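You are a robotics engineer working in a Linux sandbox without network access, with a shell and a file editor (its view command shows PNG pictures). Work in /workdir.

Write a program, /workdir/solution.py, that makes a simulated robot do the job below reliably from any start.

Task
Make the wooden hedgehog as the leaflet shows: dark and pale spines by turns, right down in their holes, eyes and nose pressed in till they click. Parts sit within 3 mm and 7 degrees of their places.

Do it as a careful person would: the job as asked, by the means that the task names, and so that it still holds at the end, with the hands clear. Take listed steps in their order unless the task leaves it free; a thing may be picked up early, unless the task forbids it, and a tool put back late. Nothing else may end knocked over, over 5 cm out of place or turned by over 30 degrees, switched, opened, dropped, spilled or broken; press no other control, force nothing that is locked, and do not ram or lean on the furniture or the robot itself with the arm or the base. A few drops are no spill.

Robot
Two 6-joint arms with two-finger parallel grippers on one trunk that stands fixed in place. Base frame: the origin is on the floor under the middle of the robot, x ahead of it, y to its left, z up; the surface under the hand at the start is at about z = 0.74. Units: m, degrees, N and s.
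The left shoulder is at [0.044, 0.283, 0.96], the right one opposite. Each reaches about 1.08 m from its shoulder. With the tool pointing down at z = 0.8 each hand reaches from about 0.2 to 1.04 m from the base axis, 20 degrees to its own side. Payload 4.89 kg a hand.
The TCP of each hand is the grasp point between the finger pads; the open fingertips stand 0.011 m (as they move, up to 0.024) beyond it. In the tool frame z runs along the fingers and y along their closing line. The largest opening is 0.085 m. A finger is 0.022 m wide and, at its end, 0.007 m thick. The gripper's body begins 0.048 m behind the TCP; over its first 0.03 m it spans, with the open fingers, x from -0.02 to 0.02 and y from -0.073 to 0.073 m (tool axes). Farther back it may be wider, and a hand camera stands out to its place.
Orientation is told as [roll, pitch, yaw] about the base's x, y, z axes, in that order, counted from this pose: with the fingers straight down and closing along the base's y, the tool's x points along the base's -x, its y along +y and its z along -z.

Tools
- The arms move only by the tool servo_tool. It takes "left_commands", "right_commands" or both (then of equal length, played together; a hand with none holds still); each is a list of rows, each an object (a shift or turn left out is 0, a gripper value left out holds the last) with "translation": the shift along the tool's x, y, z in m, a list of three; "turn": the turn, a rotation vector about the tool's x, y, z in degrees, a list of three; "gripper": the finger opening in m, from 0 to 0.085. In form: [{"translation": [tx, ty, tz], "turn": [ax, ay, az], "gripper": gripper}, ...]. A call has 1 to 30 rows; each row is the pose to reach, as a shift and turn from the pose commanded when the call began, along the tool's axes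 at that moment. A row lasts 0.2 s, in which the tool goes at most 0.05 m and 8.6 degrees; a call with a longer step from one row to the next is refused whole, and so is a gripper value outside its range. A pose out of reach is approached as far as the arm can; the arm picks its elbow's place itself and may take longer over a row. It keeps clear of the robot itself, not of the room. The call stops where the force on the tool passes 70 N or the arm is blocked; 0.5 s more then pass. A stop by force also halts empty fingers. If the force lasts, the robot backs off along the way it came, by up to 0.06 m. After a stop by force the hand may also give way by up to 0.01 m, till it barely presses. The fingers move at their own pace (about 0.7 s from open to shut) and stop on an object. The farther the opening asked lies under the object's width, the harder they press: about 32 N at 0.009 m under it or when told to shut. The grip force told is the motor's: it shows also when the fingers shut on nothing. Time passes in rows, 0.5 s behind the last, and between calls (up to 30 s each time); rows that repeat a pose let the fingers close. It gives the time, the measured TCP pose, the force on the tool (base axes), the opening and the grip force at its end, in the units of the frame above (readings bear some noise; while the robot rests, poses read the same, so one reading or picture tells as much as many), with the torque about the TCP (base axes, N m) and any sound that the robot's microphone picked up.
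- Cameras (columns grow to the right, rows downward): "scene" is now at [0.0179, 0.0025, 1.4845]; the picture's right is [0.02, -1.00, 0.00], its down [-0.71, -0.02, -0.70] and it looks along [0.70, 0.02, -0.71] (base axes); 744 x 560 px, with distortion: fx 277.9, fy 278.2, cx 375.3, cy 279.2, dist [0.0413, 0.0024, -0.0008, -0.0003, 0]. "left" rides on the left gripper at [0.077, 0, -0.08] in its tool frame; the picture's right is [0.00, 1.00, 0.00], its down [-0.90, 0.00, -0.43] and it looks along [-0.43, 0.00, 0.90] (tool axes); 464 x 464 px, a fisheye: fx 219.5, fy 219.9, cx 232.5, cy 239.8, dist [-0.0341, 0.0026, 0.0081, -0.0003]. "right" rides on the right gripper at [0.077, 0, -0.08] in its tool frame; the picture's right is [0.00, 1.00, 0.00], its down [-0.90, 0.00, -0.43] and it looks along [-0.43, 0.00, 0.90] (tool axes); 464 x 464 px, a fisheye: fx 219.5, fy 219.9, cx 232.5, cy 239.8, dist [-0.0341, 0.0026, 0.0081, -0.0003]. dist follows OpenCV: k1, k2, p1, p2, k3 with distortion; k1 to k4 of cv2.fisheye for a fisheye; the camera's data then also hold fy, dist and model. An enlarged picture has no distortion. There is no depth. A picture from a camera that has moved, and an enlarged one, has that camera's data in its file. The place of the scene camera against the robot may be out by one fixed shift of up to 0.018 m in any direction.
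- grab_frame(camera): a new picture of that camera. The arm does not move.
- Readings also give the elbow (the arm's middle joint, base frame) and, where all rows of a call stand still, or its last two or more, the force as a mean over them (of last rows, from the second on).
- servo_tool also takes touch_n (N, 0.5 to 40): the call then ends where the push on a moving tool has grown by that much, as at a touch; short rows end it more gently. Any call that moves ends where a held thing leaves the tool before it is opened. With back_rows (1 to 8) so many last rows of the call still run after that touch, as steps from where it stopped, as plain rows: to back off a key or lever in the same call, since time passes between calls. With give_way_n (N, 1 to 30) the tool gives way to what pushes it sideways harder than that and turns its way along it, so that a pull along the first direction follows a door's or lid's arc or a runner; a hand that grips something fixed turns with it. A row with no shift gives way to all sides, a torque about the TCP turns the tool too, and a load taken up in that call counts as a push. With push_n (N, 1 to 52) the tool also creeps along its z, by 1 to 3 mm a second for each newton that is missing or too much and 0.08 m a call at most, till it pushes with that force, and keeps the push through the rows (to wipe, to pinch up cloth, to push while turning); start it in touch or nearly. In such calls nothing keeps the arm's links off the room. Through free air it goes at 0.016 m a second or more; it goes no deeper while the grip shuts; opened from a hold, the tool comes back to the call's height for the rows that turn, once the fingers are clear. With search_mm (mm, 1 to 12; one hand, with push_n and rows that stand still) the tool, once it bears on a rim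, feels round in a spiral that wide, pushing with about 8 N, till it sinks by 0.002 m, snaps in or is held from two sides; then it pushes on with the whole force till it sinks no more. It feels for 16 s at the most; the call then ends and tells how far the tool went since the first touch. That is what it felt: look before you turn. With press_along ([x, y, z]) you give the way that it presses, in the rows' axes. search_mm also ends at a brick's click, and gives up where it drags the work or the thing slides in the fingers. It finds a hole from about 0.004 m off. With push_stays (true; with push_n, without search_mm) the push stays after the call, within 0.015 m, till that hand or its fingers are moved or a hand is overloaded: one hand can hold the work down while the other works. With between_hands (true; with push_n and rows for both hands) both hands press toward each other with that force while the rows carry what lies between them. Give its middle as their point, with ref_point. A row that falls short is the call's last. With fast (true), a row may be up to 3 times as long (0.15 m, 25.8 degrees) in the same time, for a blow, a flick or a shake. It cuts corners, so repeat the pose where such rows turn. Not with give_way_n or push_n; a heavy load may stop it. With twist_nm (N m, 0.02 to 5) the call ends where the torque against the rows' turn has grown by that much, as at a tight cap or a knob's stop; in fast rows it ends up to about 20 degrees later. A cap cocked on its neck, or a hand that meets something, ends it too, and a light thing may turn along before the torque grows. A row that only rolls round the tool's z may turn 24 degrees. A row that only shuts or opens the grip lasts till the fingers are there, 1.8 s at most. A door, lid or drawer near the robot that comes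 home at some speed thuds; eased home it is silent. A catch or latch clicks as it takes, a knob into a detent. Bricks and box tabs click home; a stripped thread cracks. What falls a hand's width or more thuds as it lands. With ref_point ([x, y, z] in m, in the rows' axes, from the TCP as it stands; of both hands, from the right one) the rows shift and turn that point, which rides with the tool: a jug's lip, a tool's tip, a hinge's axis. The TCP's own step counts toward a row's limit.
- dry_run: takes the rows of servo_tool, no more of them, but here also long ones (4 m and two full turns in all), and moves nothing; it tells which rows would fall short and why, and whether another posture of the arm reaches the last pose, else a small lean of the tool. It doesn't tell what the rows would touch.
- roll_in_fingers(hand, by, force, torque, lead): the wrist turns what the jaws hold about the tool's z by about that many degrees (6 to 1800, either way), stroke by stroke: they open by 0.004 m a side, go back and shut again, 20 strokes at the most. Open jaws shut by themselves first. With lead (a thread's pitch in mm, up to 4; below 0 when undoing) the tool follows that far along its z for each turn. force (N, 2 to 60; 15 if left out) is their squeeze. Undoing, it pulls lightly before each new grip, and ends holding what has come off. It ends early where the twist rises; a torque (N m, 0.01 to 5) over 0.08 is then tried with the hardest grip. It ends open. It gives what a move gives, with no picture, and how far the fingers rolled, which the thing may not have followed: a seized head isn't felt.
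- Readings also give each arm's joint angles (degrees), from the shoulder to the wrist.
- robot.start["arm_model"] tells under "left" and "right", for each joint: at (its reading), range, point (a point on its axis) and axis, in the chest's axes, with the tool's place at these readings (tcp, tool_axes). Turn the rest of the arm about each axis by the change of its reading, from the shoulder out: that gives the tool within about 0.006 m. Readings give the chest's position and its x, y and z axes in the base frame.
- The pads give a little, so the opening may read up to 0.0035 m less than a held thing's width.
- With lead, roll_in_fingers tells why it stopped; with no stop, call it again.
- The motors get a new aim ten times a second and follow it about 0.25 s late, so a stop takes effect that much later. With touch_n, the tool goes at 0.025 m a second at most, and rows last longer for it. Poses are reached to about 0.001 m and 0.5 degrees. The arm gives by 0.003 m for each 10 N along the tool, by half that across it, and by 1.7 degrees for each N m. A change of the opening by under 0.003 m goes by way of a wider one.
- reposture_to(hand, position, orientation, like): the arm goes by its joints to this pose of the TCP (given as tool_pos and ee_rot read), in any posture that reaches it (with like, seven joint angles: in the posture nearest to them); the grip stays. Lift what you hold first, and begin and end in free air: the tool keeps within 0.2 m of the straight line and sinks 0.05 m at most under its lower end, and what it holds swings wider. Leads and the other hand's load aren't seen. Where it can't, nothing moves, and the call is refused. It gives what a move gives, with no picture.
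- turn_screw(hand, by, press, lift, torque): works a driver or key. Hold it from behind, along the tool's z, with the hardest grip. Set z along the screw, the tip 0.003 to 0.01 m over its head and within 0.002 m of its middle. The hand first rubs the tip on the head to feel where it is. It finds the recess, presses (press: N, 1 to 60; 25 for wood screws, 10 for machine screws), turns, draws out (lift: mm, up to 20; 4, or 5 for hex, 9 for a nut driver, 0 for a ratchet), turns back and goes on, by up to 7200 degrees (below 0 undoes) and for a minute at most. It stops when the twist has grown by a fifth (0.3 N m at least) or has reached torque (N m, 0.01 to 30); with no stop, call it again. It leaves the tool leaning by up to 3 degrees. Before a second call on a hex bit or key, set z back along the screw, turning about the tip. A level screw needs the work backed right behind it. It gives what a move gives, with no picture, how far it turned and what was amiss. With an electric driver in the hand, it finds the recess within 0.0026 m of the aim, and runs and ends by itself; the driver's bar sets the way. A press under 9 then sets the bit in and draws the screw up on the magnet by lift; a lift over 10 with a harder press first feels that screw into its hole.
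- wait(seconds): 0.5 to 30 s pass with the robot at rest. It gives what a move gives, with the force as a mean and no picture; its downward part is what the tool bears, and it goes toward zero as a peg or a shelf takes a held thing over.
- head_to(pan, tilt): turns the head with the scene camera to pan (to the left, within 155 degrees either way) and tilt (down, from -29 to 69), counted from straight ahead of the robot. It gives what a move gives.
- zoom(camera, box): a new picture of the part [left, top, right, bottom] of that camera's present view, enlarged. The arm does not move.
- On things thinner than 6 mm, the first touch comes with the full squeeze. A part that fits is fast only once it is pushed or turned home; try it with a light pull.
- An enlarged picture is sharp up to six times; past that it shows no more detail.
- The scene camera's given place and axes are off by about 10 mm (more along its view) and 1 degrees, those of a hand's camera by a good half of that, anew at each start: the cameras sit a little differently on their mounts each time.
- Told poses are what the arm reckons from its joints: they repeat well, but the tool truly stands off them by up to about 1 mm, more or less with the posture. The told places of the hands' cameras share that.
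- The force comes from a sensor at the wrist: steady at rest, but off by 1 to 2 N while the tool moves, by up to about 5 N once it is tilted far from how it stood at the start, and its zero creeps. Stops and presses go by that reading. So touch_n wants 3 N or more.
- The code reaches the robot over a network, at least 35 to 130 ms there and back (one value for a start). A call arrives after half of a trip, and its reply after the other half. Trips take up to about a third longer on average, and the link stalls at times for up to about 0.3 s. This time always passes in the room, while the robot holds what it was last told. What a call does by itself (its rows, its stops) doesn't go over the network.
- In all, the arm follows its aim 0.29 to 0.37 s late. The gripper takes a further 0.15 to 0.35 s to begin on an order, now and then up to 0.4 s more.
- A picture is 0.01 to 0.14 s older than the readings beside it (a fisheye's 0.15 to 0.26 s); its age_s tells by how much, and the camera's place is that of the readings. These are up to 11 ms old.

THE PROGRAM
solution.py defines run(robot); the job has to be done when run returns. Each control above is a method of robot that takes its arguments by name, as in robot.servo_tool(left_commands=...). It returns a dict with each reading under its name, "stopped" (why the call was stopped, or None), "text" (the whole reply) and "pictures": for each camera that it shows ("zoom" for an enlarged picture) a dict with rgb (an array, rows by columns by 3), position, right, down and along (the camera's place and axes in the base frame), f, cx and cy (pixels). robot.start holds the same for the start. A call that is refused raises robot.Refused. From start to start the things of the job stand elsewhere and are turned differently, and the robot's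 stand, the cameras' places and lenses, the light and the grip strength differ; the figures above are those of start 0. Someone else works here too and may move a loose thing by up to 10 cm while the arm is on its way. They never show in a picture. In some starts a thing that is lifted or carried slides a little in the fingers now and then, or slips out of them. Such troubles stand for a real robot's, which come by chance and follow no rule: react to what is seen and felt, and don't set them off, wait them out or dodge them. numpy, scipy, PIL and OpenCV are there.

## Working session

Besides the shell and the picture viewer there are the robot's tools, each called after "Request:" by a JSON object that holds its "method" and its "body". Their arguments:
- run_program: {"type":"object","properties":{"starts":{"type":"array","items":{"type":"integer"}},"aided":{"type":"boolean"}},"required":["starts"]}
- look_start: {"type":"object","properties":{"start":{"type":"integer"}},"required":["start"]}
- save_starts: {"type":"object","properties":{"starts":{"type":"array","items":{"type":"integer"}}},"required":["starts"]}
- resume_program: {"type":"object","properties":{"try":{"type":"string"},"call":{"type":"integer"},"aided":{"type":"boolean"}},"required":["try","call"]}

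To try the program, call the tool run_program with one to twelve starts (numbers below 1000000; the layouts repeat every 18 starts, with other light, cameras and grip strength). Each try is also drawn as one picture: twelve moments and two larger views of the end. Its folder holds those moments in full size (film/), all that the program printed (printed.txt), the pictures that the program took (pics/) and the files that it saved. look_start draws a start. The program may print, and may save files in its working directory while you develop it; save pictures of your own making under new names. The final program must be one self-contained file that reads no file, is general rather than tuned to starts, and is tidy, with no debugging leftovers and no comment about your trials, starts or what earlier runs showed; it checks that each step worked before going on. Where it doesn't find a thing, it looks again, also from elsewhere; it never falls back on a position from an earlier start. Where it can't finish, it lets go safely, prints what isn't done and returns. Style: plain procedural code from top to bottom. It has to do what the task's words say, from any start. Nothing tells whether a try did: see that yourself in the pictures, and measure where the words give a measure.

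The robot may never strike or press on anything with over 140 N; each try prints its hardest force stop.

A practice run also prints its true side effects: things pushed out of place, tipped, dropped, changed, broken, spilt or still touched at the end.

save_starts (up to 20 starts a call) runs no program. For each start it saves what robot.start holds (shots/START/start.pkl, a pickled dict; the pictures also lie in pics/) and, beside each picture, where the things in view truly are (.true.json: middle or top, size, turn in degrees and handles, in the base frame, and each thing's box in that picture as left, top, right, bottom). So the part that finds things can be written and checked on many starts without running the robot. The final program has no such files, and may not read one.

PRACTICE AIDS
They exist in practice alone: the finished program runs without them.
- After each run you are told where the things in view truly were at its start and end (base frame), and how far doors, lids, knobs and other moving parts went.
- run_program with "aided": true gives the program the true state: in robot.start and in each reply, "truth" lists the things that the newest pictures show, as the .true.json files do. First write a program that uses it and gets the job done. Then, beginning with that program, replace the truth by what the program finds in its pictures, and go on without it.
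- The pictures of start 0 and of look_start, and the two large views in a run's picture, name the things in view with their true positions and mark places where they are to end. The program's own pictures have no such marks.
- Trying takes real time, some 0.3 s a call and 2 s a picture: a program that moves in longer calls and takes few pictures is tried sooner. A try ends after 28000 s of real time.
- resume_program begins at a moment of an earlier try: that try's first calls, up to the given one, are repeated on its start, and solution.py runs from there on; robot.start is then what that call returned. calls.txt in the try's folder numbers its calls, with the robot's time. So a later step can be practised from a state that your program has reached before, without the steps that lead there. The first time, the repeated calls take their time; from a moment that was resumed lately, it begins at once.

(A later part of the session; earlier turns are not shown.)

```bash
cd /workdir && cat src/1_head.py src/2_geom.py src/3_plan.py
```

```text
"""Builds the wooden hedgehog: eyes, nose, then the spines row by row from the front.

Lengths are in mm and angles in degrees. Places are in base axes, with z counted from the mat.
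A part's place is its foot (the end that goes into a hole) and its axis (from the foot outward).
"""
import heapq
from functools import cache
from itertools import chain, product
from types import SimpleNamespace

import cv2
import numpy as np
from scipy.ndimage import gaussian_filter1d
from scipy.optimize import least_squares
from scipy.spatial.transform import Rotation

# ---------------------------------------------------------------- the robot

HANDS = ("left", "right")
SIDE = {"left": 1, "right": -1}
OTHER = {"left": "right", "right": "left"}
UP = np.array([0.0, 0.0, 1.0])
FINGERS_DOWN = np.diag([-1.0, 1.0, -1.0])
TABLE_HEIGHT = 740.0
ARM_ROOT = np.array([60.0, 420.0, 220.0])
ARM_LENGTH, ARM_OFFSET, WRIST_OFFSET, HAND_LENGTH = 817.0, 134.0, 100.0, 241.7
FINGERTIP = 24.0
FINGER_LINK = 58.0
PALM = [(-20, 20), (-45, 45), (-75, -53)]
WIDE_OPEN = 85.0
PICK_GAP, RELEASE_GAP = 10.0, 4.5  # how much wider than a part the fingers open
PAD_GIVE = 0.1  # mm for each newton on the fingertips
CALIBRATION_VIEWS = [(330, -20, 0, 20), (200, 70, 28, 22), (170, -20, -20, 12), (180, -110, 28, 26)]
CHECKING_VIEWS = [(0, 25), (-65, -22), (0, -22), (65, -22)]
SURVEY_SPOTS = [(780.0, 120.0), (760.0, -20.0), (720.0, 260.0)]
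PARKING = np.array([560.0, 380.0, 270.0])
WATCH_POST = np.array([-50.0, 290.0, 235.0])  # from the body
WATCH_YAW, WATCH_PITCH = -80.0, -40.0

# ---------------------------------------------------------------- the kit

# The body is the hull of two ellipsoids (centre, half axes); its snout points along its -x.
BODY_LUMPS = np.array([[[22.07, 0, 14.11], [59.96, 49.92, 45.41]],
                       [[-67.78, 0, 13.83], [13.41, 13.16, 12.39]]])

CROWN = np.array([22.0, 0.0, 59.3])

# The leaflet's steps: the part, the middle of its hole's rim, the hole's lean back and sideways.
STEPS = [
    ("eye", (-38.38, 12.59, 34.74), 0, 0),
    ("eye", (-38.38, -12.59, 34.74), 0, 0),
    ("nose", (-68.43, 0, 24.01), 0, 0),
    ("pale", (-2.03, 0, 54.78), -12.1, 0),
    ("dark", (-0.92, 22.48, 49.71), -12.1, 14.4),
    ("dark", (-0.92, -22.48, 49.71), -12.1, -14.4),
    ("dark", (20.9, 0, 58.64), 1.5, 0),
    ("pale", (20.69, 25.93, 51.88), 1.5, 15.8),
    ("pale", (20.69, -25.93, 51.88), 1.5, -15.8),
    ("pale", (43.75, 0, 55.4), 14.8, 0),
    ("dark", (42.01, 25.14, 49.12), 14.8, 16.2),
    ("dark", (42.01, -25.14, 49.12), 14.8, -16.2),
    ("dark", (63.52, 0, 45.46), 27.4, 0),
    ("pale", (61.22, 20.41, 41.55), 27.4, 15.5),
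    ("pale", (61.22, -20.41, 41.55), 27.4, -15.5),
]
KINDS = [kind for kind, *_ in STEPS]
RIMS = np.array([rim for _, rim, *_ in STEPS])
HOLE_SLOPES = np.array([(*np.tan(np.radians(lean)), 1) for _, _, *lean in STEPS])
NOSE_STEP = KINDS.index("nose")

# A spine's radius along its length, from the foot.
SPINE_PROFILE = np.array([(0, 2.9), (1.2, 4), (19, 4), (19.1, 4.8), (20.5, 6), (30, 6),
                          (35.5, 5.65), (48, 4.5), (60.6, 3.1), (75.6, 1.45), (76.5, 0.8)])
SPINE_LENGTH = 76.5
EDGE_SHADE = 0.1  # a round part's edge shows this much within its true outline
SPINES = ("dark", "pale")
COUNT = {"eye": 2, "nose": 1, "dark": 6, "pale": 6}
STEM_RADIUS = 3.0
RADIUS = {"eye": 6.0, "nose": 8.0, "dark": 6.0, "pale": 6.0}
DARK_RADIUS = {"eye": 5.5, "nose": 7.7}  # a glass bead's very rim mirrors what is behind it
THICKEST_AT = {"eye": 14.0, "nose": 17.0, "dark": 28.0, "pale": 28.0}
HOLE_RADIUS = {"eye": 3.2, "nose": 3.2, "dark": 4.13, "pale": 4.13}
HOLE_DEPTH = {"eye": 7.7, "nose": 7.2, "dark": 13.8, "pale": 13.8}
CLEAR_RISE = {"eye": 35.0, "nose": 35.0, "dark": 82.0, "pale": 82.0}
ENTRY_DEPTH = 4.0
REST_GAP = 4.0

RACK_HALF = np.array([85.0, 42.0])
RACK_HEIGHT = 20.0
RACK_BED = 18.0  # what is put on a rack bears at this height
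SLOT_DEPTH = 14.0
RACK_SLOTS = [(x, y, RACK_BED - SLOT_DEPTH) for x in (-18.5, 23.5, 65.5) for y in (-20.0, 20.0)]
CLUTTER_HEIGHT = 85.0
UNSEEN = 0.35  # how likely a hidden pixel is taken to show what is sought
MAP_PITCH = 4
MAP_XS, MAP_YS = np.arange(480, 1100, MAP_PITCH), np.arange(-560, 560, MAP_PITCH)

# What the program knows at the moment; run() fills it.
world = SimpleNamespace()


# ---------------------------------------------------------------- geometry

def length(v):
    return np.linalg.norm(v, axis=-1)


def unit(v):
    v = np.asarray(v, float)
    return v / np.maximum(length(v), 1e-9)[..., None]


def turn(vector):
    return Rotation.from_rotvec(np.array(vector, float), degrees=True).as_matrix()


def spin(yaw):
    cos, sin = np.cos(np.radians(yaw)), np.sin(np.radians(yaw))
    return np.array([[cos, -sin, 0], [sin, cos, 0], [0, 0, 1]])


def turn_vector(matrix):
    return Rotation.from_matrix(matrix).as_rotvec(degrees=True)


def angle_between(a, b):
    return np.degrees(np.arctan2(length(np.cross(a, b)), np.sum(a * b, axis=-1)))


def swing(a, b):
    """The smallest turn that takes direction a to direction b."""
    return turn(unit(np.cross(a, b)) * angle_between(a, b)[..., None])


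def wrap(angle):
    return (angle + 180) % 360 - 180


def ring(axis, count):
    """Directions all round an axis."""
    first = unit(np.cross(axis, [0, 1, 0] if abs(axis[1]) < 0.9 else [1, 0, 0]))
    angles = np.arange(count)[:, None] * 2 * np.pi / count
    return np.cos(angles) * first + np.sin(angles) * np.cross(axis, first)


def grid(*axes):
    return np.stack(np.meshgrid(*axes, indexing="ij"), -1).reshape(-1, len(axes)).astype(float)


def placed(pose, points):
    """Points of a thing that stands at pose = (x, y, z, yaw), in base axes."""
    return pose[:3] + np.asarray(points, float) @ spin(pose[3]).T


def tool_axes(yaw, pitch=0.0):
    return spin(yaw) @ turn([0, pitch, 0]) @ FINGERS_DOWN


def wrist_yaw(hand, axes):
    """How far the tool is rolled about its own z, counted within the wrist's range."""
    upright = axes @ FINGERS_DOWN
    yaw = np.degrees(np.arctan2(upright[..., 1, 0] - upright[..., 0, 1],
                                upright[..., 0, 0] + upright[..., 1, 1]))
    return wrap(yaw + 20 * SIDE[hand]) - 20 * SIDE[hand]


def spare_reach(hand, tcp, axes):
    """How much farther the arm could stretch at these poses; below zero where it cannot go."""
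    side = SIDE[hand]
    wrist = tcp - axes[..., 2] * HAND_LENGTH - ARM_ROOT * [1, side, 1]
    heading = (np.arctan2(wrist[..., 1], wrist[..., 0])
               + side * np.arcsin(ARM_OFFSET / np.maximum(length(wrist[..., :2]), ARM_OFFSET)))
    across = np.stack([-np.sin(heading), np.cos(heading), 0 * heading], -1)
    link = unit(np.cross(axes[..., 2], across))
    spare = ARM_LENGTH - length(wrist + side * ARM_OFFSET * across - WRIST_OFFSET * link)
    roll = angle_between(link, -axes[..., 0])
    bend = abs(angle_between(across, axes[..., 2]) - 90)
    twist = abs(wrist_yaw(hand, axes) + 20 * side)
    return np.where((roll < 155) & (twist < 150) & (bend < 62), spare, -100.0)


def hole_place(step, body):
    """The rim's middle and the axis of a step's hole."""
    return placed(body, RIMS[step]), unit(HOLE_SLOPES[step]) @ spin(body[3]).T


def make_part(kind, foot, axis):
    return SimpleNamespace(kind=kind, foot=np.array(foot, float), axis=unit(axis))


def middle_of(part):
    return part.foot + part.axis * THICKEST_AT[part.kind]


def part_around(kind, middle, axis):
    return make_part(kind, middle - unit(axis) * THICKEST_AT[kind], axis)


def lying_part(kind, spot, heading):
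    """A part as it rests on a level spot, its top toward a level direction."""
    slope = 0 if kind in SPINES else (RADIUS[kind] - STEM_RADIUS) / THICKEST_AT[kind]
    return part_around(kind, spot + UP * RADIUS[kind], heading + UP * slope)


def seated_part(step, body):
    rim, axis = hole_place(step, body)
    return make_part(KINDS[step], rim - axis * HOLE_DEPTH[KINDS[step]], axis)


def known_parts():
    return world.parts + [seated_part(step, world.body) for step in world.filled]


def body_extreme(normals):
    """The body's outermost point in each direction, in its own axes."""
    back, snout = (centre + normals * half ** 2 / length(normals * half)[..., None]
                   for centre, half in BODY_LUMPS)
    return np.where(np.sum((back - snout) * normals, -1, keepdims=True) > 0, back, snout)


@cache
def body_outline():
    corners = body_extreme(ring(UP, 24))
    return np.concatenate([corners + (np.roll(corners, 1, axis=0) - corners) * share for share in np.arange(5) / 5])


@cache
def body_skin():
    """Points all over the body's upper side, in its own axes."""
    count = np.arange(260)
    height = (count + 0.5) / len(count)
    flat = np.sqrt(1 - height ** 2)
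    dome = np.c_[flat * np.cos(count * 2.4), flat * np.sin(count * 2.4), height]
    points = [BODY_LUMPS[0, 0] + dome * BODY_LUMPS[0, 1], BODY_LUMPS[1, 0] + dome[::9] * BODY_LUMPS[1, 1]]
    arch = np.linspace(0, np.pi, 13)
    normals = np.c_[np.full(13, -0.43), np.cos(arch), np.sin(arch)]
    back, snout = (centre + normals * half ** 2 / length(normals * half)[:, None] for centre, half in BODY_LUMPS)
    points += [back + (snout - back) * share for share in np.linspace(0.1, 0.9, 10)]
    return np.concatenate(points)


def balls(points, radius):
    return np.c_[points, np.broadcast_to(radius, len(points))]


def part_balls(part):
    if part.kind in SPINES:
        stations = np.linspace(4, SPINE_LENGTH - 1.5, 16)
        radii = np.interp(stations, *SPINE_PROFILE.T)
    else:
        stations = np.array([STEM_RADIUS, THICKEST_AT[part.kind]])
        radii = [STEM_RADIUS, RADIUS[part.kind]]
    return balls(part.foot + stations[:, None] * part.axis, radii)


def rack_balls(rack):
    top = grid(np.linspace(-1, 1, 25), np.linspace(-1, 1, 13), [1]) * [*RACK_HALF - 0.5, RACK_HEIGHT - 1]
    return balls(placed(rack, top), 1.0)


def body_balls(body, steps):
    return np.concatenate([balls(placed(body, body_skin()), 0.5)]
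                          + [part_balls(seated_part(step, body)) for step in steps])


def surroundings(without=None):
    """Everything on the mat but the hedgehog, as balls (x, y, z, radius)."""
    return np.concatenate([world.clutter] + [rack_balls(rack) for rack in world.racks.values()]
                          + [part_balls(part) for part in world.parts if part is not without])


def obstacles(without=None, without_step=None):
    if world.body is None:
        return surroundings(without)
    steps = [step for step in world.filled if step != without_step]
    return np.concatenate([surroundings(without), body_balls(world.body, steps)])


def fingertip_at(opening):
    """How far beyond the TCP the fingertips stand; they draw back as they open."""
    return FINGERTIP - FINGER_LINK + np.sqrt(FINGER_LINK ** 2 - (opening / 2 - 5) ** 2)


def gripper_boxes(opening):
    """The hand as boxes (x, |y| and z ranges in tool axes), for fingers that open this far."""
    half = opening / 2
    tip = fingertip_at(opening)
    return np.array([
        [(-11, 11), (half - 5, half + 7.5), (tip - 38, min(tip + 1, FINGERTIP))],
        [(-7.5, 7.5), (half - 5, half + 14), (tip - 42, tip - 5.5)],
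        [(-14, 14), (0, half + 19), (-50, tip - 39)],
        [(-14, 14), (0, half + 35), (-50, tip - 44)],
        [(-19.5, 19.5), (0, half + 15), (-70, tip - 48)],
        [(-14, 14), (0, half + 44), (-70, tip - 54)],
        [(-20, 20), (0, 73), (-100, -45)],
        [(-42, 42), (0, 45), (-150, -85)],
        [(52, 103), (0, 24), (-125, -75)],
        [(-60, -30), (0, 24), (-128, -77)],
        [(-52, 52), (0, 52), (-300, -150)],
    ], np.float32)


def clearance(tcp, axes, opening, things, within=200):
    """The hand's least distance from the things and the mat, for each of many poses."""
    boxes = gripper_boxes(opening)
    spans = boxes.copy()
    spans[:, 1, 0] = -boxes[:, 1, 1]
    least = 3 * (tcp[:, 2] + (spans * axes[:, None, 2, :, None]).min(3).sum(2).min(1))
    middle = tcp[:, :2].mean(0)
    things = things[length(things[:, :2] - middle) < within + length(tcp[:, :2] - middle).max()]
    if len(things):
        x, y, z = ((things[:, :3] - tcp[:, None]) @ axes).astype(np.float32).transpose(2, 0, 1).copy()
        squares = np.inf
        for box in boxes:
            squares = np.minimum(squares, sum((v - v.clip(*span)) ** 2 for v, span in zip((x, abs(y), z), box)))
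        least = np.minimum(least, (np.sqrt(squares) - things[:, 3]).min(1))
    return least


# ---------------------------------------------------------------- choosing grasps
# A grasp is a part's place in the tool's axes.

def grip_span(grasp):
    """From where to where a part takes up the closing line between the pads."""
    x, y, _, radius = part_balls(grasp).T
    between = abs(x) < max(12, abs(x).min() + 1)
    return (y - radius)[between].min(), (y + radius)[between].max()


def grip_width(grasp):
    return np.ptp(grip_span(grasp))


def pick_opening(grasp):
    return min(grip_width(grasp) + PICK_GAP, WIDE_OPEN)


def release_opening(grasp):
    return min(grip_width(grasp) + RELEASE_GAP, WIDE_OPEN)


def make_grasp(kind, lean, offset, bite, twist=0, along=0):
    """A grasp in which the part's foot leans toward the hand camera by `lean`, turned by `twist`.

    Its thickest place, or one `along` from it, is `offset` off the pads' middle and `bite` within their tips."""
    axis = spin(twist) @ turn([0, lean, 0]) @ -UP
    grasp = part_around(kind, [offset, 0, 0] - axis * along, axis)
    grasp.foot += [0, -np.mean(grip_span(grasp)), fingertip_at(grip_width(grasp)) - bite]
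    return grasp


def is_lying(part):
    return part.axis[2] < 0.7


def is_on_its_head(part):
    return part.axis[2] < -0.99


def grasps_for(part, target):
    """Ways to hold a part on its way to a place, each with what speaks against it."""
    kind = part.kind
    if is_on_its_head(part):
        return [(make_grasp(kind, lean, offset, 3.5), 0) for lean in (135, -135) for offset in (-7.5, 7.5)]
    if is_lying(target) and kind in SPINES:
        across = [(make_grasp(kind, lean, 0, 4.5, along=along), abs(along) / 10)
                  for lean in (40, 60, 75, 90, -90, -105, -120, -140) for along in (0, -18, -30, 22, 44)]
        by_the_ends = [(make_grasp(kind, 90, offset, 4.5, side * (90 - skew)), 8 + abs(offset + skew) / 3)
                       for side in (1, -1) for offset, skew in ((0, 0), (7, 0), (-7, 0), (7, 7), (-7, -7))]
        return across + by_the_ends
    if is_lying(target):
        return [(make_grasp(kind, lean, offset, 4.5, twist), abs(twist) / 10 + abs(offset) / 5)
                for lean in (75, -75) for twist in (0, 25, -25, 90) for offset in (-7, 0, 7)]
    if is_lying(part):
        leans, alongs = ((35, 42, 50, 58), (0, 5.5)) if kind in SPINES else ((22, 28, 34, 40), (0,))
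        return [(make_grasp(kind, lean, -7.5, 3.5, along=along), along / 4) for lean in leans for along in alongs]
    offsets, bites = ((-5, 0, 5), (2.5, 0)) if kind in SPINES else ((-6, 0, 6), (4, 3))
    return [(make_grasp(kind, lean, offset, bite), abs(lean - 5) / 20 + abs(offset) / 10 + (bite < bites[0]))
            for lean in (0, 10, 20, 30) for offset in offsets for bite in bites]


def frame_of(axis):
    level = unit(np.cross(UP, axis)) if abs(axis[2]) < 0.999 else np.array([0.0, 1.0, 0.0])
    return np.c_[axis, unit(np.cross(np.cross(axis, level), axis)), unit(np.cross(axis, level))]


def poses_round(grasp, place):
    """Tool poses, all round the part's axis, that bring a part held like this to that place."""
    axes = turn(np.arange(0, 360, 5)[:, None] * place.axis) @ frame_of(place.axis) @ frame_of(grasp.axis).T
    return place.foot - axes @ grasp.foot, axes


def way_out(place):
    """Standing parts are drawn out along their axis, lying ones are lifted."""
    return UP if is_lying(place) else place.axis


def best_pose(hand, grasp, place, opening, things):
    """The best of those poses, with its merit; a merit below zero means that none will do."""
    tcp, axes = poses_round(grasp, place)
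    out = way_out(place)
    spare = np.minimum(spare_reach(hand, tcp, axes), spare_reach(hand, tcp + CLEAR_RISE[place.kind] * out, axes))
    tilt = angle_between(axes[:, :, 2], -UP)
    usable = (spare > 6) & (tilt < 58)
    if is_lying(place):
        usable &= abs(axes[:, 2, 1]) < 0.2
    if not usable.any():
        return SimpleNamespace(merit=-100.0)
    tcp, axes, spare, tilt = tcp[usable], axes[usable], spare[usable], tilt[usable]
    room = np.minimum(clearance(tcp, axes, opening, things), clearance(tcp + 18 * out, axes, opening, things))
    comfort = (np.minimum(spare, 40) / 20 - tilt / 40
               - (abs(wrist_yaw(hand, axes) + 20 * SIDE[hand]) / 100) ** 2)
    merit = np.where(room > 0.5, 16 + comfort - 10 * np.exp(-np.maximum(room - 0.5, 0) / 2), room - 1)
    best = merit.argmax()
    return SimpleNamespace(tcp=tcp[best], axes=axes[best], merit=merit[best])


def choose_plan(parts, targets, moving=None):
    """The best part, place, hand, grasp and picking pose for bringing one of the parts to one of the places.

    `moving` is a part that will be out of the way by then. After setbacks, other plans get a chance."""
    plans = []
    for part, target, hand in product(parts, targets, HANDS):
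        things = obstacles(moving or part)
        for grasp, drawback in grasps_for(part, target):
            pick = best_pose(hand, grasp, part, pick_opening(grasp), things)
            put = best_pose(hand, grasp, target, release_opening(grasp), things) if pick.merit > 0 else pick
            if put.merit > 0:
                merit = put.merit + pick.merit - drawback + 0.7 * (hand == hand_for(part.foot))
                plans.append(SimpleNamespace(part=part, target=target, hand=hand, grasp=grasp,
                                             axes=pick.axes, put=put, merit=merit))
    return max(plans, key=lambda plan: plan.merit + world.chance.normal(0, 1.5 * world.setbacks), default=None)


def free_spots():
    """A few spots on the mat with much room around them, where the hands reach well."""
    middle = np.mean(list(world.racks.values()), axis=0)[:3] - [100, 0, 0]
    spots = middle + grid(np.arange(-120, 130, 20), np.arange(-360, 370, 20), [0])
    room = np.minimum(length(spots[:, None, :2] - obstacles()[:, :2]).min(1), room_on_mat(spots) + 5)
    merit = np.minimum(room, 65) - length(spots - middle) / 25
    chosen = []
    for _ in range(3):
        chosen.append(spots[merit.argmax()])
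        merit[length(spots - chosen[-1]) < 120] = -999
    return chosen


def standing_places(kind):
    """Places for a part to stand: a spine in an empty slot of its rack, a bead on a free spot."""
    feet = placed(world.racks[kind], RACK_SLOTS) if kind in SPINES else free_spots()
    return [make_part(kind, foot, UP) for foot in feet if all(length(foot - part.foot) > 10 for part in world.parts)]


def resting_places(kind):
    """Places for a part to lie, a little over the free spots."""
    return [lying_part(kind, spot + UP * REST_GAP, heading) for spot in free_spots() for heading in ring(UP, 8)]


def plan_detour(part, entry):
    """A plan that stands a part up somewhere, or else lays it down, so that it can go on from there."""
    if is_on_its_head(part):
        spots = [spot + UP * (RADIUS[part.kind] + REST_GAP) for spot in free_spots()]
        return choose_plan([part], [part_around(part.kind, spot, way - UP) for spot in spots for way in ring(UP, 4)])
    targets = [entry]
    for places in (standing_places(part.kind), resting_places(part.kind)):
        onward = filter(None, (choose_plan([place], targets, moving=part) for place in places))
        stopovers = [plan.part for plan in sorted(onward, key=lambda plan: -plan.merit)[:4]]
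        for stopover in stopovers:
            plan = choose_plan([part], [stopover])
            if plan:
                return plan
        targets += stopovers[:2]
    return None


def plan_toward(stock, entry):
    """The next move toward filling a hole; parts that lie astray are used up first."""
    standing = [part for part in stock if not is_lying(part)]
    groups = [[part] for part in stock if is_lying(part)] + [standing[:2], standing[2:]]
    for parts in filter(None, groups):
        plan = choose_plan(parts, [entry]) or plan_detour(parts[0], entry)
        if plan:
            return plan
    return None


def entry_place(step):
    """Where a part is let go: a spine right down in its hole, a bead with its stem begun."""
    part = seated_part(step, world.body)
    if part.kind not in SPINES:
        part.foot += UP * (HOLE_DEPTH[part.kind] - ENTRY_DEPTH)
    return part
```

```bash
cd /workdir && cat src/4_move.py src/5_see.py
```

```text
# ---------------------------------------------------------------- moving

def tool_pose(hand):
    tcp = np.array(world.reading[hand + "_tool_pos"]) * 1000 - world.origin[hand]
    axes = Rotation.from_euler("xyz", world.reading[hand + "_ee_rot"], degrees=True).as_matrix()
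    return tcp, axes @ FINGERS_DOWN


def opening_of(hand):
    return world.reading[hand + "_grip_width"] * 1000


def force_on(hand):
    return np.array(world.reading[hand + "_ft_force"])


def servo(hand, rows, **options):
    """Plays rows, counts the beads that are heard to click in or pop out, and tells of any stop."""
    world.reading = world.robot.servo_tool(**{hand + "_commands": rows}, **options)
    heard = " ".join(line for line in world.reading["text"].splitlines() if line.startswith("heard"))
    world.clicks += heard.count("snap") + heard.count("click") - heard.count("pop")
    return world.reading["stopped"]


def set_fingers(hand, opening):
    servo(hand, [{"gripper": opening / 1000}])


def poses_between(hand, start, end, step):
    """Evenly spaced poses up to the end; the wrist rolls the way that its range allows."""
    yaws = [wrist_yaw(hand, axes) for _, axes in (start, end)]
    tilts = [turn_vector(swing(-UP, axes[:, 2])) for _, axes in (start, end)]
    angle = abs(yaws[1] - yaws[0]) + length(tilts[1] - tilts[0])
    count = int(max(length(end[0] - start[0]) / step, angle / 8)) + 1
    return [(start[0] + (end[0] - start[0]) * share,
             turn(tilts[0] + (tilts[1] - tilts[0]) * share) @ tool_axes(yaws[0] + (yaws[1] - yaws[0]) * share))
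            for share in np.arange(1, count + 1) / count]


def aimed_pose(hand):
    """The pose that the arm was last told: rows count from it, not from where the tool is."""
    return world.aim[hand].tcp - world.origin[hand], world.aim[hand].axes


def note_aim(hand, tcp, axes, doubt):
    """Notes the arm's aim, drawn toward the measured pose as far as it is in doubt (0 to 1)."""
    place, true_axes = tool_pose(hand)
    aim = world.aim[hand]
    aim.tcp = tcp + (place - tcp) * doubt + world.origin[hand]
    aim.axes = turn(turn_vector(true_axes @ axes.T) * doubt) @ axes
    if doubt:
        aim.doubt = max(doubt / (1 + doubt), 0.1)


def move(hand, stops, step=40.0, opening=None, touch=None):
    """Goes through poses (tcp, axes), and tells why it was stopped, if it was."""
    path = [aimed_pose(hand)]
    for stop in stops:
        path += poses_between(hand, path[-1], stop, step)
    path = path[1:] + ([] if touch else path[-1:])
    options = {"touch_n": touch} if touch else {}
    fingers = {} if opening is None else {"gripper": opening / 1000}
    while path:
        tcp, axes = aimed_pose(hand)
        leg, path = path[:30], path[30:]
        stopped = servo(hand, [{"translation": ((place - tcp) @ axes / 1000).tolist(),
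                                "turn": turn_vector(axes.T @ aim).tolist(), **fingers} for place, aim in leg], **options)
        if not stopped and length(tool_pose(hand)[0] - leg[-1][0]) > (15 if touch else 3):
            stopped = "the arm fell short"
        note_aim(hand, *leg[-1], 1 if stopped else 0 if touch else world.aim[hand].doubt)
        if stopped:
            return stopped
    return None


def shift(hand, by, **options):
    tcp, axes = aimed_pose(hand)
    return move(hand, [(tcp + by, axes)], **options)


def in_room(grasp, tcp, axes):
    """The place of a part that is held like this by a tool at that pose."""
    return make_part(grasp.kind, tcp + axes @ grasp.foot, axes @ grasp.axis)


def in_tool(part, tcp, axes):
    return make_part(part.kind, (part.foot - tcp) @ axes, part.axis @ axes)


def room_along(hand, start, end, opening, things):
    """The least distance that the hand and its load keep from the things on a straight way."""
    tcp, axes = map(np.array, zip(start, *poses_between(hand, start, end, 12.0)))
    room = clearance(tcp, axes, opening, things).min()
    if world.held[hand]:
        load = part_balls(world.held[hand])[:8:2]
        places = (tcp[:, None] + load[:, :3] @ axes.transpose(0, 2, 1)).reshape(-1, 1, 3)
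        room = min(room, (length(places - things[:, :3]) - things[:, 3]).min(initial=99) - 7)
    return room


def go_over(hand, tcp, axes, opening=None):
    """Goes to a pose over whatever is in the way."""
    here, here_axes = aimed_pose(hand)
    things = obstacles()
    widest = max(opening_of(hand), opening or 0)
    for height in np.arange(min(here[2], tcp[2], 250), 270, 15):
        way = [(np.r_[here[:2], max(here[2], height)], here_axes), (np.r_[tcp[:2], max(tcp[2], height)], axes)]
        if room_along(hand, *way, widest, things) > 12:
            break
    return move(hand, way + [(tcp, axes)], opening=opening)


def parking_pose(hand):
    return PARKING * [1, SIDE[hand], 1], FINGERS_DOWN


def watching_pose(hand):
    """A pose well beside the body, with the hand's camera turned to it."""
    return world.body[:3] + WATCH_POST * [1, SIDE[hand], 1], tool_axes(WATCH_YAW * SIDE[hand], WATCH_PITCH)


def is_at(hand, pose):
    return length(tool_pose(hand)[0] - pose[0]) < 30


def wait_at(hand, pose):
    if not is_at(hand, pose):
        go_over(hand, *pose, opening=WIDE_OPEN)


def travel(hand, tcp, axes, opening=None):
    """Goes to a pose, after the other hand has made way: to watch if there is room, else to park."""
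    other = OTHER[hand]
    pose = parking_pose(other)
    if len(world.calibrated) == 2:
        post, post_axes = watching_pose(other)
        watcher = balls(post - np.arange(30, 400, 50)[:, None] * post_axes[:, 2], 65)
        if SIDE[other] * (post - tcp)[1] > 150 and clearance(tcp[None], axes[None], WIDE_OPEN, watcher, 999)[0] > 20:
            pose = post, post_axes
    wait_at(other, pose)
    return go_over(hand, tcp, axes, opening)


# ---------------------------------------------------------------- pictures

def read_mount(hand):
    """Where the hand's camera is said to sit on the tool."""
    lens = world.robot.start["pictures"][hand]
    tcp, axes = tool_pose(hand)
    place = (np.array(lens["position"]) * 1000 - world.origin[hand] - tcp) @ axes
    return SimpleNamespace(lens=lens, place=place, axes=axes.T @ np.c_[lens["right"], lens["down"], lens["along"]],
                           error=np.zeros(6), mat_colour=np.log([118, 144, 126]))


def camera_of(view, nudge=0.0):
    """The true place and axes of the camera that took a view."""
    error = world.camera[view.hand].error + view.nudge + nudge
    return view.place - world.origin[view.hand] + view.axes @ error[:3], view.axes @ turn(error[3:])


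def project(view, points, nudge=0.0):
    place, axes = camera_of(view, nudge)
    local = (points - place) @ axes
    return view.centre + view.f * local[..., :2] / np.maximum(local[..., 2:], 1.0)


def ray_through(view, pixels):
    place, axes = camera_of(view)
    return place, unit((pixels - view.centre) / view.f @ axes[:, :2].T + axes[:, 2])


def on_plane(view, pixels, height):
    place, direction = ray_through(view, pixels)
    return place + direction * ((height - place[2]) / direction[..., 2])[..., None]


def pixels_per_mm(view, point):
    place, axes = camera_of(view)
    return view.f / ((point - place) @ axes[:, 2])


def look_up(image, pixels, outside=0):
    column, row = np.moveaxis(np.rint(pixels).astype(int), -1, 0)
    inside = (column >= 0) & (row >= 0) & (column < image.shape[1]) & (row < image.shape[0])
    return np.where(inside, image[row * inside, column * inside], outside)


def paint(view, image, cloud, value):
    """Fills the part of a picture that a convex cloud of points takes up."""
    cv2.fillConvexPoly(image, cv2.convexHull(np.rint(project(view, cloud)).astype(np.int32)), value)


def blot_out(view, hand):
    """Marks where a hand's fingers and palm hide the view."""
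    tcp, axes = tool_pose(hand)
    half = opening_of(hand) / 2
    paint(view, view.clear, tcp + grid(*PALM) @ axes.T, 0)
    for (x, y, z), side in product(gripper_boxes(2 * half)[:7], (-1, 1)):
        paint(view, view.clear, tcp + grid(x, [side * (half - 0.8), side * (y[1] + 1)], z) @ axes.T, 0)


def make_view(hand, picture, target):
    """A picture with its camera, its colours told against the mat's, and where the fingers hide it."""
    view = SimpleNamespace(hand=hand, target=target, nudge=np.zeros(6), f=picture["f"],
                           centre=np.array([picture["cx"], picture["cy"]]),
                           place=np.array(picture["position"]) * 1000,
                           axes=np.c_[picture["right"], picture["down"], picture["along"]],
                           rgb=cv2.GaussianBlur(picture["rgb"].astype(np.float32), (0, 0), 0.8))
    colours = np.log(view.rgb + 8)
    greenish = (colours @ [-1, 2, -1] > 0.25) & (colours @ [0, 1, -1] > 0)
    if greenish.mean() > 0.1:
        world.camera[hand].mat_colour = np.median(colours[greenish], axis=0)
    red, green, blue = (colours - world.camera[hand].mat_colour).astype(np.float32).transpose(2, 0, 1).copy()
    view.warmth, view.yellow, view.light = red - green, green - blue, green
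    view.clear = np.zeros(green.shape, np.uint8)
    view.clear[2:-2, 2:-2] = 1
    blot_out(view, hand)
    return view


def take_view(hand, centre, radius):
    """An enlarged picture of what lies within a radius of a point."""
    camera = world.camera[hand]
    tcp, axes = tool_pose(hand)
    sight = centre - tcp - axes @ camera.place
    local = (sight + radius * ring(unit(sight), 16)) @ axes @ camera.axes - camera.error[:3]
    angle = np.radians(angle_between(local, UP))[:, None]
    angle = angle * np.polyval([*camera.lens["dist"][::-1], 1], angle ** 2)
    rim = [camera.lens["cx"], camera.lens["cy"]] + camera.lens["f"] * angle * unit(local[:, :2])
    size = camera.lens["rgb"].shape[0]
    half = int(np.clip(np.ptp(rim, axis=0).max() / 2, 39, 0.4 * size))
    column, row = (int(v) for v in np.clip((rim.min(0) + rim.max(0)) / 2, half, size - half))
    reply = world.robot.zoom(camera=hand, box=[column - half, row - half, column + half, row + half])
    return make_view(hand, reply["pictures"]["zoom"], centre)


def sight_line(bearing):
    return np.array([-np.sin(np.radians(bearing)), 0, np.cos(np.radians(bearing))])


def look_at(hand, point, radius, distance, yaw=0.0, pitch=0.0, bearing=15.0, opening=WIDE_OPEN):
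    """Brings the camera to see a point `bearing` off the fingers' direction, and takes a view."""
    sight = sight_line(bearing)
    outward = unit(np.cross(point - ARM_ROOT * [1, SIDE[hand], 1], UP))
    for lean in range(0, 50, 5):
        axes = turn(outward * lean) @ tool_axes(yaw, pitch)
        tcp = point - axes @ (sight * distance + world.camera[hand].place)
        while clearance(tcp[None], axes[None], WIDE_OPEN, obstacles())[0] < 15:
            tcp = tcp - axes @ sight * 15
        if spare_reach(hand, tcp, axes) > 15:
            break
    travel(hand, tcp, axes, opening=None if world.held[hand] else opening)
    return take_view(hand, point, radius)


# ---------------------------------------------------------------- fitting shapes to pictures
# A shape is a list of convex pieces. Each is a cloud of points, with the change of colour
# that is expected outward across its outline (None for any change).

FROM_WOOD_TO_MAT = np.array([-2.0, 2.0, 0.0])
OUT_OF_A_HOLE = np.array([1.0, 0.0, 0.0])
OFF_A_BEAD = np.array([0.0, 1.0, 0.0])


def contour(pixels, cloud, spacing):
    """Points of a convex cloud along its outline in a picture, and the outline's normals there."""
    order = cv2.convexHull(pixels.astype(np.float32), returnPoints=False)[:, 0]
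    following = np.roll(order, -1)
    sides = pixels[following] - pixels[order]
    run = np.r_[0, np.cumsum(length(sides))]
    stations = np.linspace(0, run[-1], int(np.clip(run[-1] / spacing, 20, 160)), endpoint=False)
    side = np.searchsorted(run, stations, "right") - 1
    share = ((stations - run[side]) / length(sides)[side])[:, None]
    points = cloud[order[side]] * (1 - share) + cloud[following[side]] * share
    return points, unit(sides[side])[:, ::-1] * [1, -1]


def hidden(place, points, blockers):
    """Which points lie behind one of these balls, seen from a place."""
    towards = blockers[:, :3] - place
    along = unit(points - place) @ towards.T
    near = length(towards) ** 2 - along ** 2 < (blockers[:, 3] + 1) ** 2
    return (near & (along < length(points - place)[:, None] + 3)).any(1)


def edge_strength(view, pixels, normals, change, offsets):
    """From 0 to 1, how clearly an edge crosses each normal at each offset."""
    places = pixels[:, None] + normals[:, None] * offsets[:, None]
    beside = (normals[:, ::-1] * [1.5, -1.5])[:, None]
    colours = sum(cv2.remap(view.rgb, (places + k * beside).astype(np.float32), None, cv2.INTER_CUBIC,
                            borderMode=cv2.BORDER_REPLICATE) for k in (-1, 0, 1)) / 3
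    level = gaussian_filter1d(colours.mean(2), 8, axis=1)[..., None] + 25
    slope = np.gradient(colours, offsets, axis=1) / level
    if change is None:
        slope = length(slope * 2 - slope.mean(2, keepdims=True) * 1.5)
    else:
        slope = np.maximum(slope @ change, 0)
    peak = np.zeros(slope.shape, bool)
    peak[:, 1:-1] = (slope[:, 1:-1] > slope[:, :-2]) & (slope[:, 1:-1] >= slope[:, 2:])
    return peak * np.clip((slope - 0.008) / (slope + 0.02), 0, 1)


def best_amounts(strength, offsets, rates, drift):
    """How much of each way to move lays most outline points on edges.

    A point moves by rates @ amounts; drift is what has been used of each way already."""
    chance = np.random.default_rng(0)
    count, ways = rates.shape
    amounts = np.zeros(ways)
    width = offsets[-1] / 2
    while width > 0.7:
        blur = np.exp(-0.5 * ((offsets[:, None] - offsets) / max(width / 4, 0.8)) ** 2).astype(np.float32)
        reward = np.pad(np.sqrt(strength ** 2 @ blur ** 2), ((0, 0), (1, 1)))
        spread = np.linalg.inv(np.eye(ways) + rates.T @ rates / (count * width ** 2))
        trials = amounts + chance.multivariate_normal(np.zeros(ways), spread, 1200) * np.linspace(0, 1.3, 1200)[:, None] ** 0.4
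        columns = np.clip(np.rint((trials @ rates.T - offsets[0]) / (offsets[1] - offsets[0])) + 1, 0, len(offsets) + 1)
        scores = reward[np.arange(count), columns.astype(int)].sum(1) - 0.5 * length(trials + drift) ** 2
        amounts = trials[scores.argmax()]
        width *= 0.6
    for width in (1.5, 1.2, 1.0, 0.8, 0.8, 0.8):
        pull = strength * np.exp(-0.5 * ((offsets - (rates @ amounts)[:, None]) / width) ** 2)
        weight = pull.sum(1) / (pull.sum(1) + 0.2)
        aims = pull @ offsets / (pull.sum(1) + 1e-9)
        amounts = np.linalg.solve(rates.T * weight @ rates + 2 * np.eye(ways), rates.T @ (weight * aims) - 2 * drift)
    on_edge = (strength * (abs(offsets - (rates @ amounts)[:, None]) < 1.5)).max(1)
    return amounts, np.minimum(on_edge / 0.4, 1)


def moved(points, pivot, motion):
    return pivot + motion[:3] + (points - pivot) @ turn(motion[3:6]).T


def fit_shape(views, shape, pivot, ways, reaches, blockers, solid=False):
    """Moves a shape till its outline lies on the views' edges.

    Each row of `ways` is a likely motion: a shift, a turn about the pivot and a nudge of the camera.
    Gives the motion, and for each piece how well the points of its visible outline lie on edges."""
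    amounts = np.zeros(len(ways))
    for reach in reaches:
        reach = max(4, round(reach * max(pixels_per_mm(view, pivot) for view in views)))
        offsets = np.arange(-reach, reach + 0.1, 0.5)
        motion = amounts @ ways
        strengths, rates, owners = [], [], []
        for view in views:
            flat = [project(view, moved(cloud, pivot, motion), motion[6:]) for cloud, _ in shape]
            for index, (cloud, change) in enumerate(shape):
                points, normals = contour(flat[index], cloud, 4)
                pixels, *others = (project(view, moved(points, pivot, m), m[6:]) for m in [motion, *(motion + ways / 50)])
                seen = (look_up(view.clear, pixels) > 0) & ~hidden(camera_of(view)[0], moved(points, pivot, motion), blockers)
                if solid:
                    hull = cv2.convexHull(flat[1 - index].astype(np.float32))
                    seen &= [cv2.pointPolygonTest(hull, tuple(pixel), True) < -1 for pixel in pixels]
                strengths.append(edge_strength(view, pixels, normals, change, offsets)[seen])
                rates.append(50 * np.sum((others - pixels) * normals, axis=2).T[seen])
                owners += [index] * seen.sum()
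        if len(owners) < 10:
            return amounts @ ways, [np.zeros(0)] * len(shape)
        step, on_edge = best_amounts(np.concatenate(strengths), offsets, np.concatenate(rates), amounts)
        amounts = amounts + step
    return amounts @ ways, [on_edge[np.equal(owners, index)] for index in range(len(shape))]


def share_on_edges(pieces):
    points = np.concatenate(pieces)
    return points.sum() / (len(points) + 3)


def ways_to_move(shifts=(), turns=(), camera=()):
    return np.array([np.r_[v, np.zeros(9)] for v in shifts] + [np.r_[0, 0, 0, v, np.zeros(6)] for v in turns]
                    + [np.r_[np.zeros(6), v] for v in camera])


def globe(count):
    height = np.linspace(-1, 1, count)
    angle = np.arange(count) * np.pi * (3 - np.sqrt(5))
    return np.c_[np.sqrt(1 - height ** 2) * np.cos(angle), np.sqrt(1 - height ** 2) * np.sin(angle), height]


@cache
def body_cloud():
    cloud = np.concatenate([centre + globe(count) * half for (centre, half), count in zip(BODY_LUMPS, (5000, 1000))])
    return cloud[cloud[:, 2] > 0]


def rack_cloud():
    return grid((-1, 1), (-1, 1), (0, 1)) * [*RACK_HALF, RACK_HEIGHT]


def body_shape(body):
    shape = [(placed(body, body_cloud()), FROM_WOOD_TO_MAT)]
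    for step, kind in enumerate(KINDS):
        if step not in world.filled:
            rim, axis = hole_place(step, body)
            shape.append((rim + HOLE_RADIUS[kind] * ring(axis, 48), OUT_OF_A_HOLE))
    return shape


def part_shape(part):
    """The tenon or stem, and the head."""
    def turned(profile):
        return np.concatenate([part.foot + part.axis * station + radius * ring(part.axis, 36)
                               for station, radius in profile])
    if part.kind in SPINES:
        outline = SPINE_PROFILE - [0, EDGE_SHADE]
        return [(turned(outline[:3]), None), (turned(outline[3:]), None)]
    return [(turned([(0, STEM_RADIUS - 0.5), (0.5, STEM_RADIUS), (10, STEM_RADIUS)]), None),
            (middle_of(part) + DARK_RADIUS[part.kind] * globe(1000), OFF_A_BEAD)]


def blockers_for(hand, skip_step=None, skip_part=None, load=True):
    """The parts that may hide something from a hand's camera, as balls."""
    parts = [seated_part(step, world.body) for step in world.filled if step != skip_step]
    parts += [part for part in world.parts if part is not skip_part]
    if load and world.held[hand]:
        parts.append(in_room(world.held[hand], *tool_pose(hand)))
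    return np.concatenate([np.zeros((0, 4))] + [part_balls(part) for part in parts])


def fit_body(views, body, slack, height_slack=0.7, camera=()):
    """The body's pose near a guess, how well it fits (0 to 1), and the nudge that the camera wants."""
    pivot = placed(body, [10, 0, 40])
    ways = ways_to_move(np.diag([slack, slack, height_slack]), [UP * slack], camera)
    motion, pieces = fit_shape(views, body_shape(body), pivot, ways, (2 * slack, 1.2, 0.6), blockers_for(views[0].hand))
    return np.r_[moved(body[:3], pivot, motion), body[3] + motion[5]], share_on_edges(pieces), motion[6:]


def fit_part(views, part, ways, reach, blockers, pivot=None):
    """A part's place near a guess, and how well its tenon and its head fit (0 to 1)."""
    pivot = middle_of(part) if pivot is None else pivot
    motion, pieces = fit_shape(views, part_shape(part), pivot, ways, (reach, reach / 2, 0.8), blockers, solid=True)
    found = make_part(part.kind, moved(part.foot, pivot, motion), turn(motion[3:6]) @ part.axis)
    return found, share_on_edges(pieces[:1]), share_on_edges(pieces[1:])


def fit_ball(views, bead, shifts, blockers):
    """A bead's place near a guess, told by its ball alone, and how well that fits (0 to 1)."""
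    reaches = (2 * length(shifts).max(), 1.5, 0.8)
    motion, pieces = fit_shape(views, part_shape(bead)[1:], bead.foot, ways_to_move(shifts), reaches, blockers)
    return make_part(bead.kind, bead.foot + motion[:3], bead.axis), share_on_edges(pieces)


def search_on_mat(view, cloud, warmth, centre, span, yaws):
    """Where a wooden thing of this shape and warmth lies with mat all round it, and how well (0 to 1)."""
    wood = np.exp(-0.5 * ((view.warmth - warmth) / 0.17) ** 2)
    mat = np.clip((0.3 - view.warmth) / 0.2, 0, 1)
    inner, outer = (np.where(view.clear, image, 0.5) for image in (wood, 0.7 * mat + 0.3 * (1 - wood)))
    best = (-1.0, None)
    for pitch in (9.0, 3.0, 1.0):
        steps = np.arange(-span, span + 0.1, pitch)
        shifts = grid(steps, steps, [0])[:, None]
        best = (-1.0, None)
        for yaw in yaws:
            points = placed(np.r_[centre[:2], 0, yaw], cloud)
            scale = pixels_per_mm(view, points.mean(0))
            points, normals = contour(project(view, points), points, 12 * scale)
            pixels = project(view, points + shifts)
            margin = normals * scale * (2 + pitch / 2)
            inside = (look_up(inner, pixels - margin, 0.4).mean(1)
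                      + look_up(inner, (pixels + pixels.mean(1, keepdims=True)) / 2, 0.4).mean(1)) / 2
            scores = inside * look_up(outer, pixels + margin, 0.4).mean(1)
            if scores.max() > best[0]:
                best = (scores.max(), np.r_[centre[:2] + shifts[scores.argmax(), 0, :2], 0, yaw])
        centre, span, yaws = best[1], 4 * pitch / 3, best[1][3] + np.arange(-3, 4) * pitch / 2
    return best[1], best[0]
```

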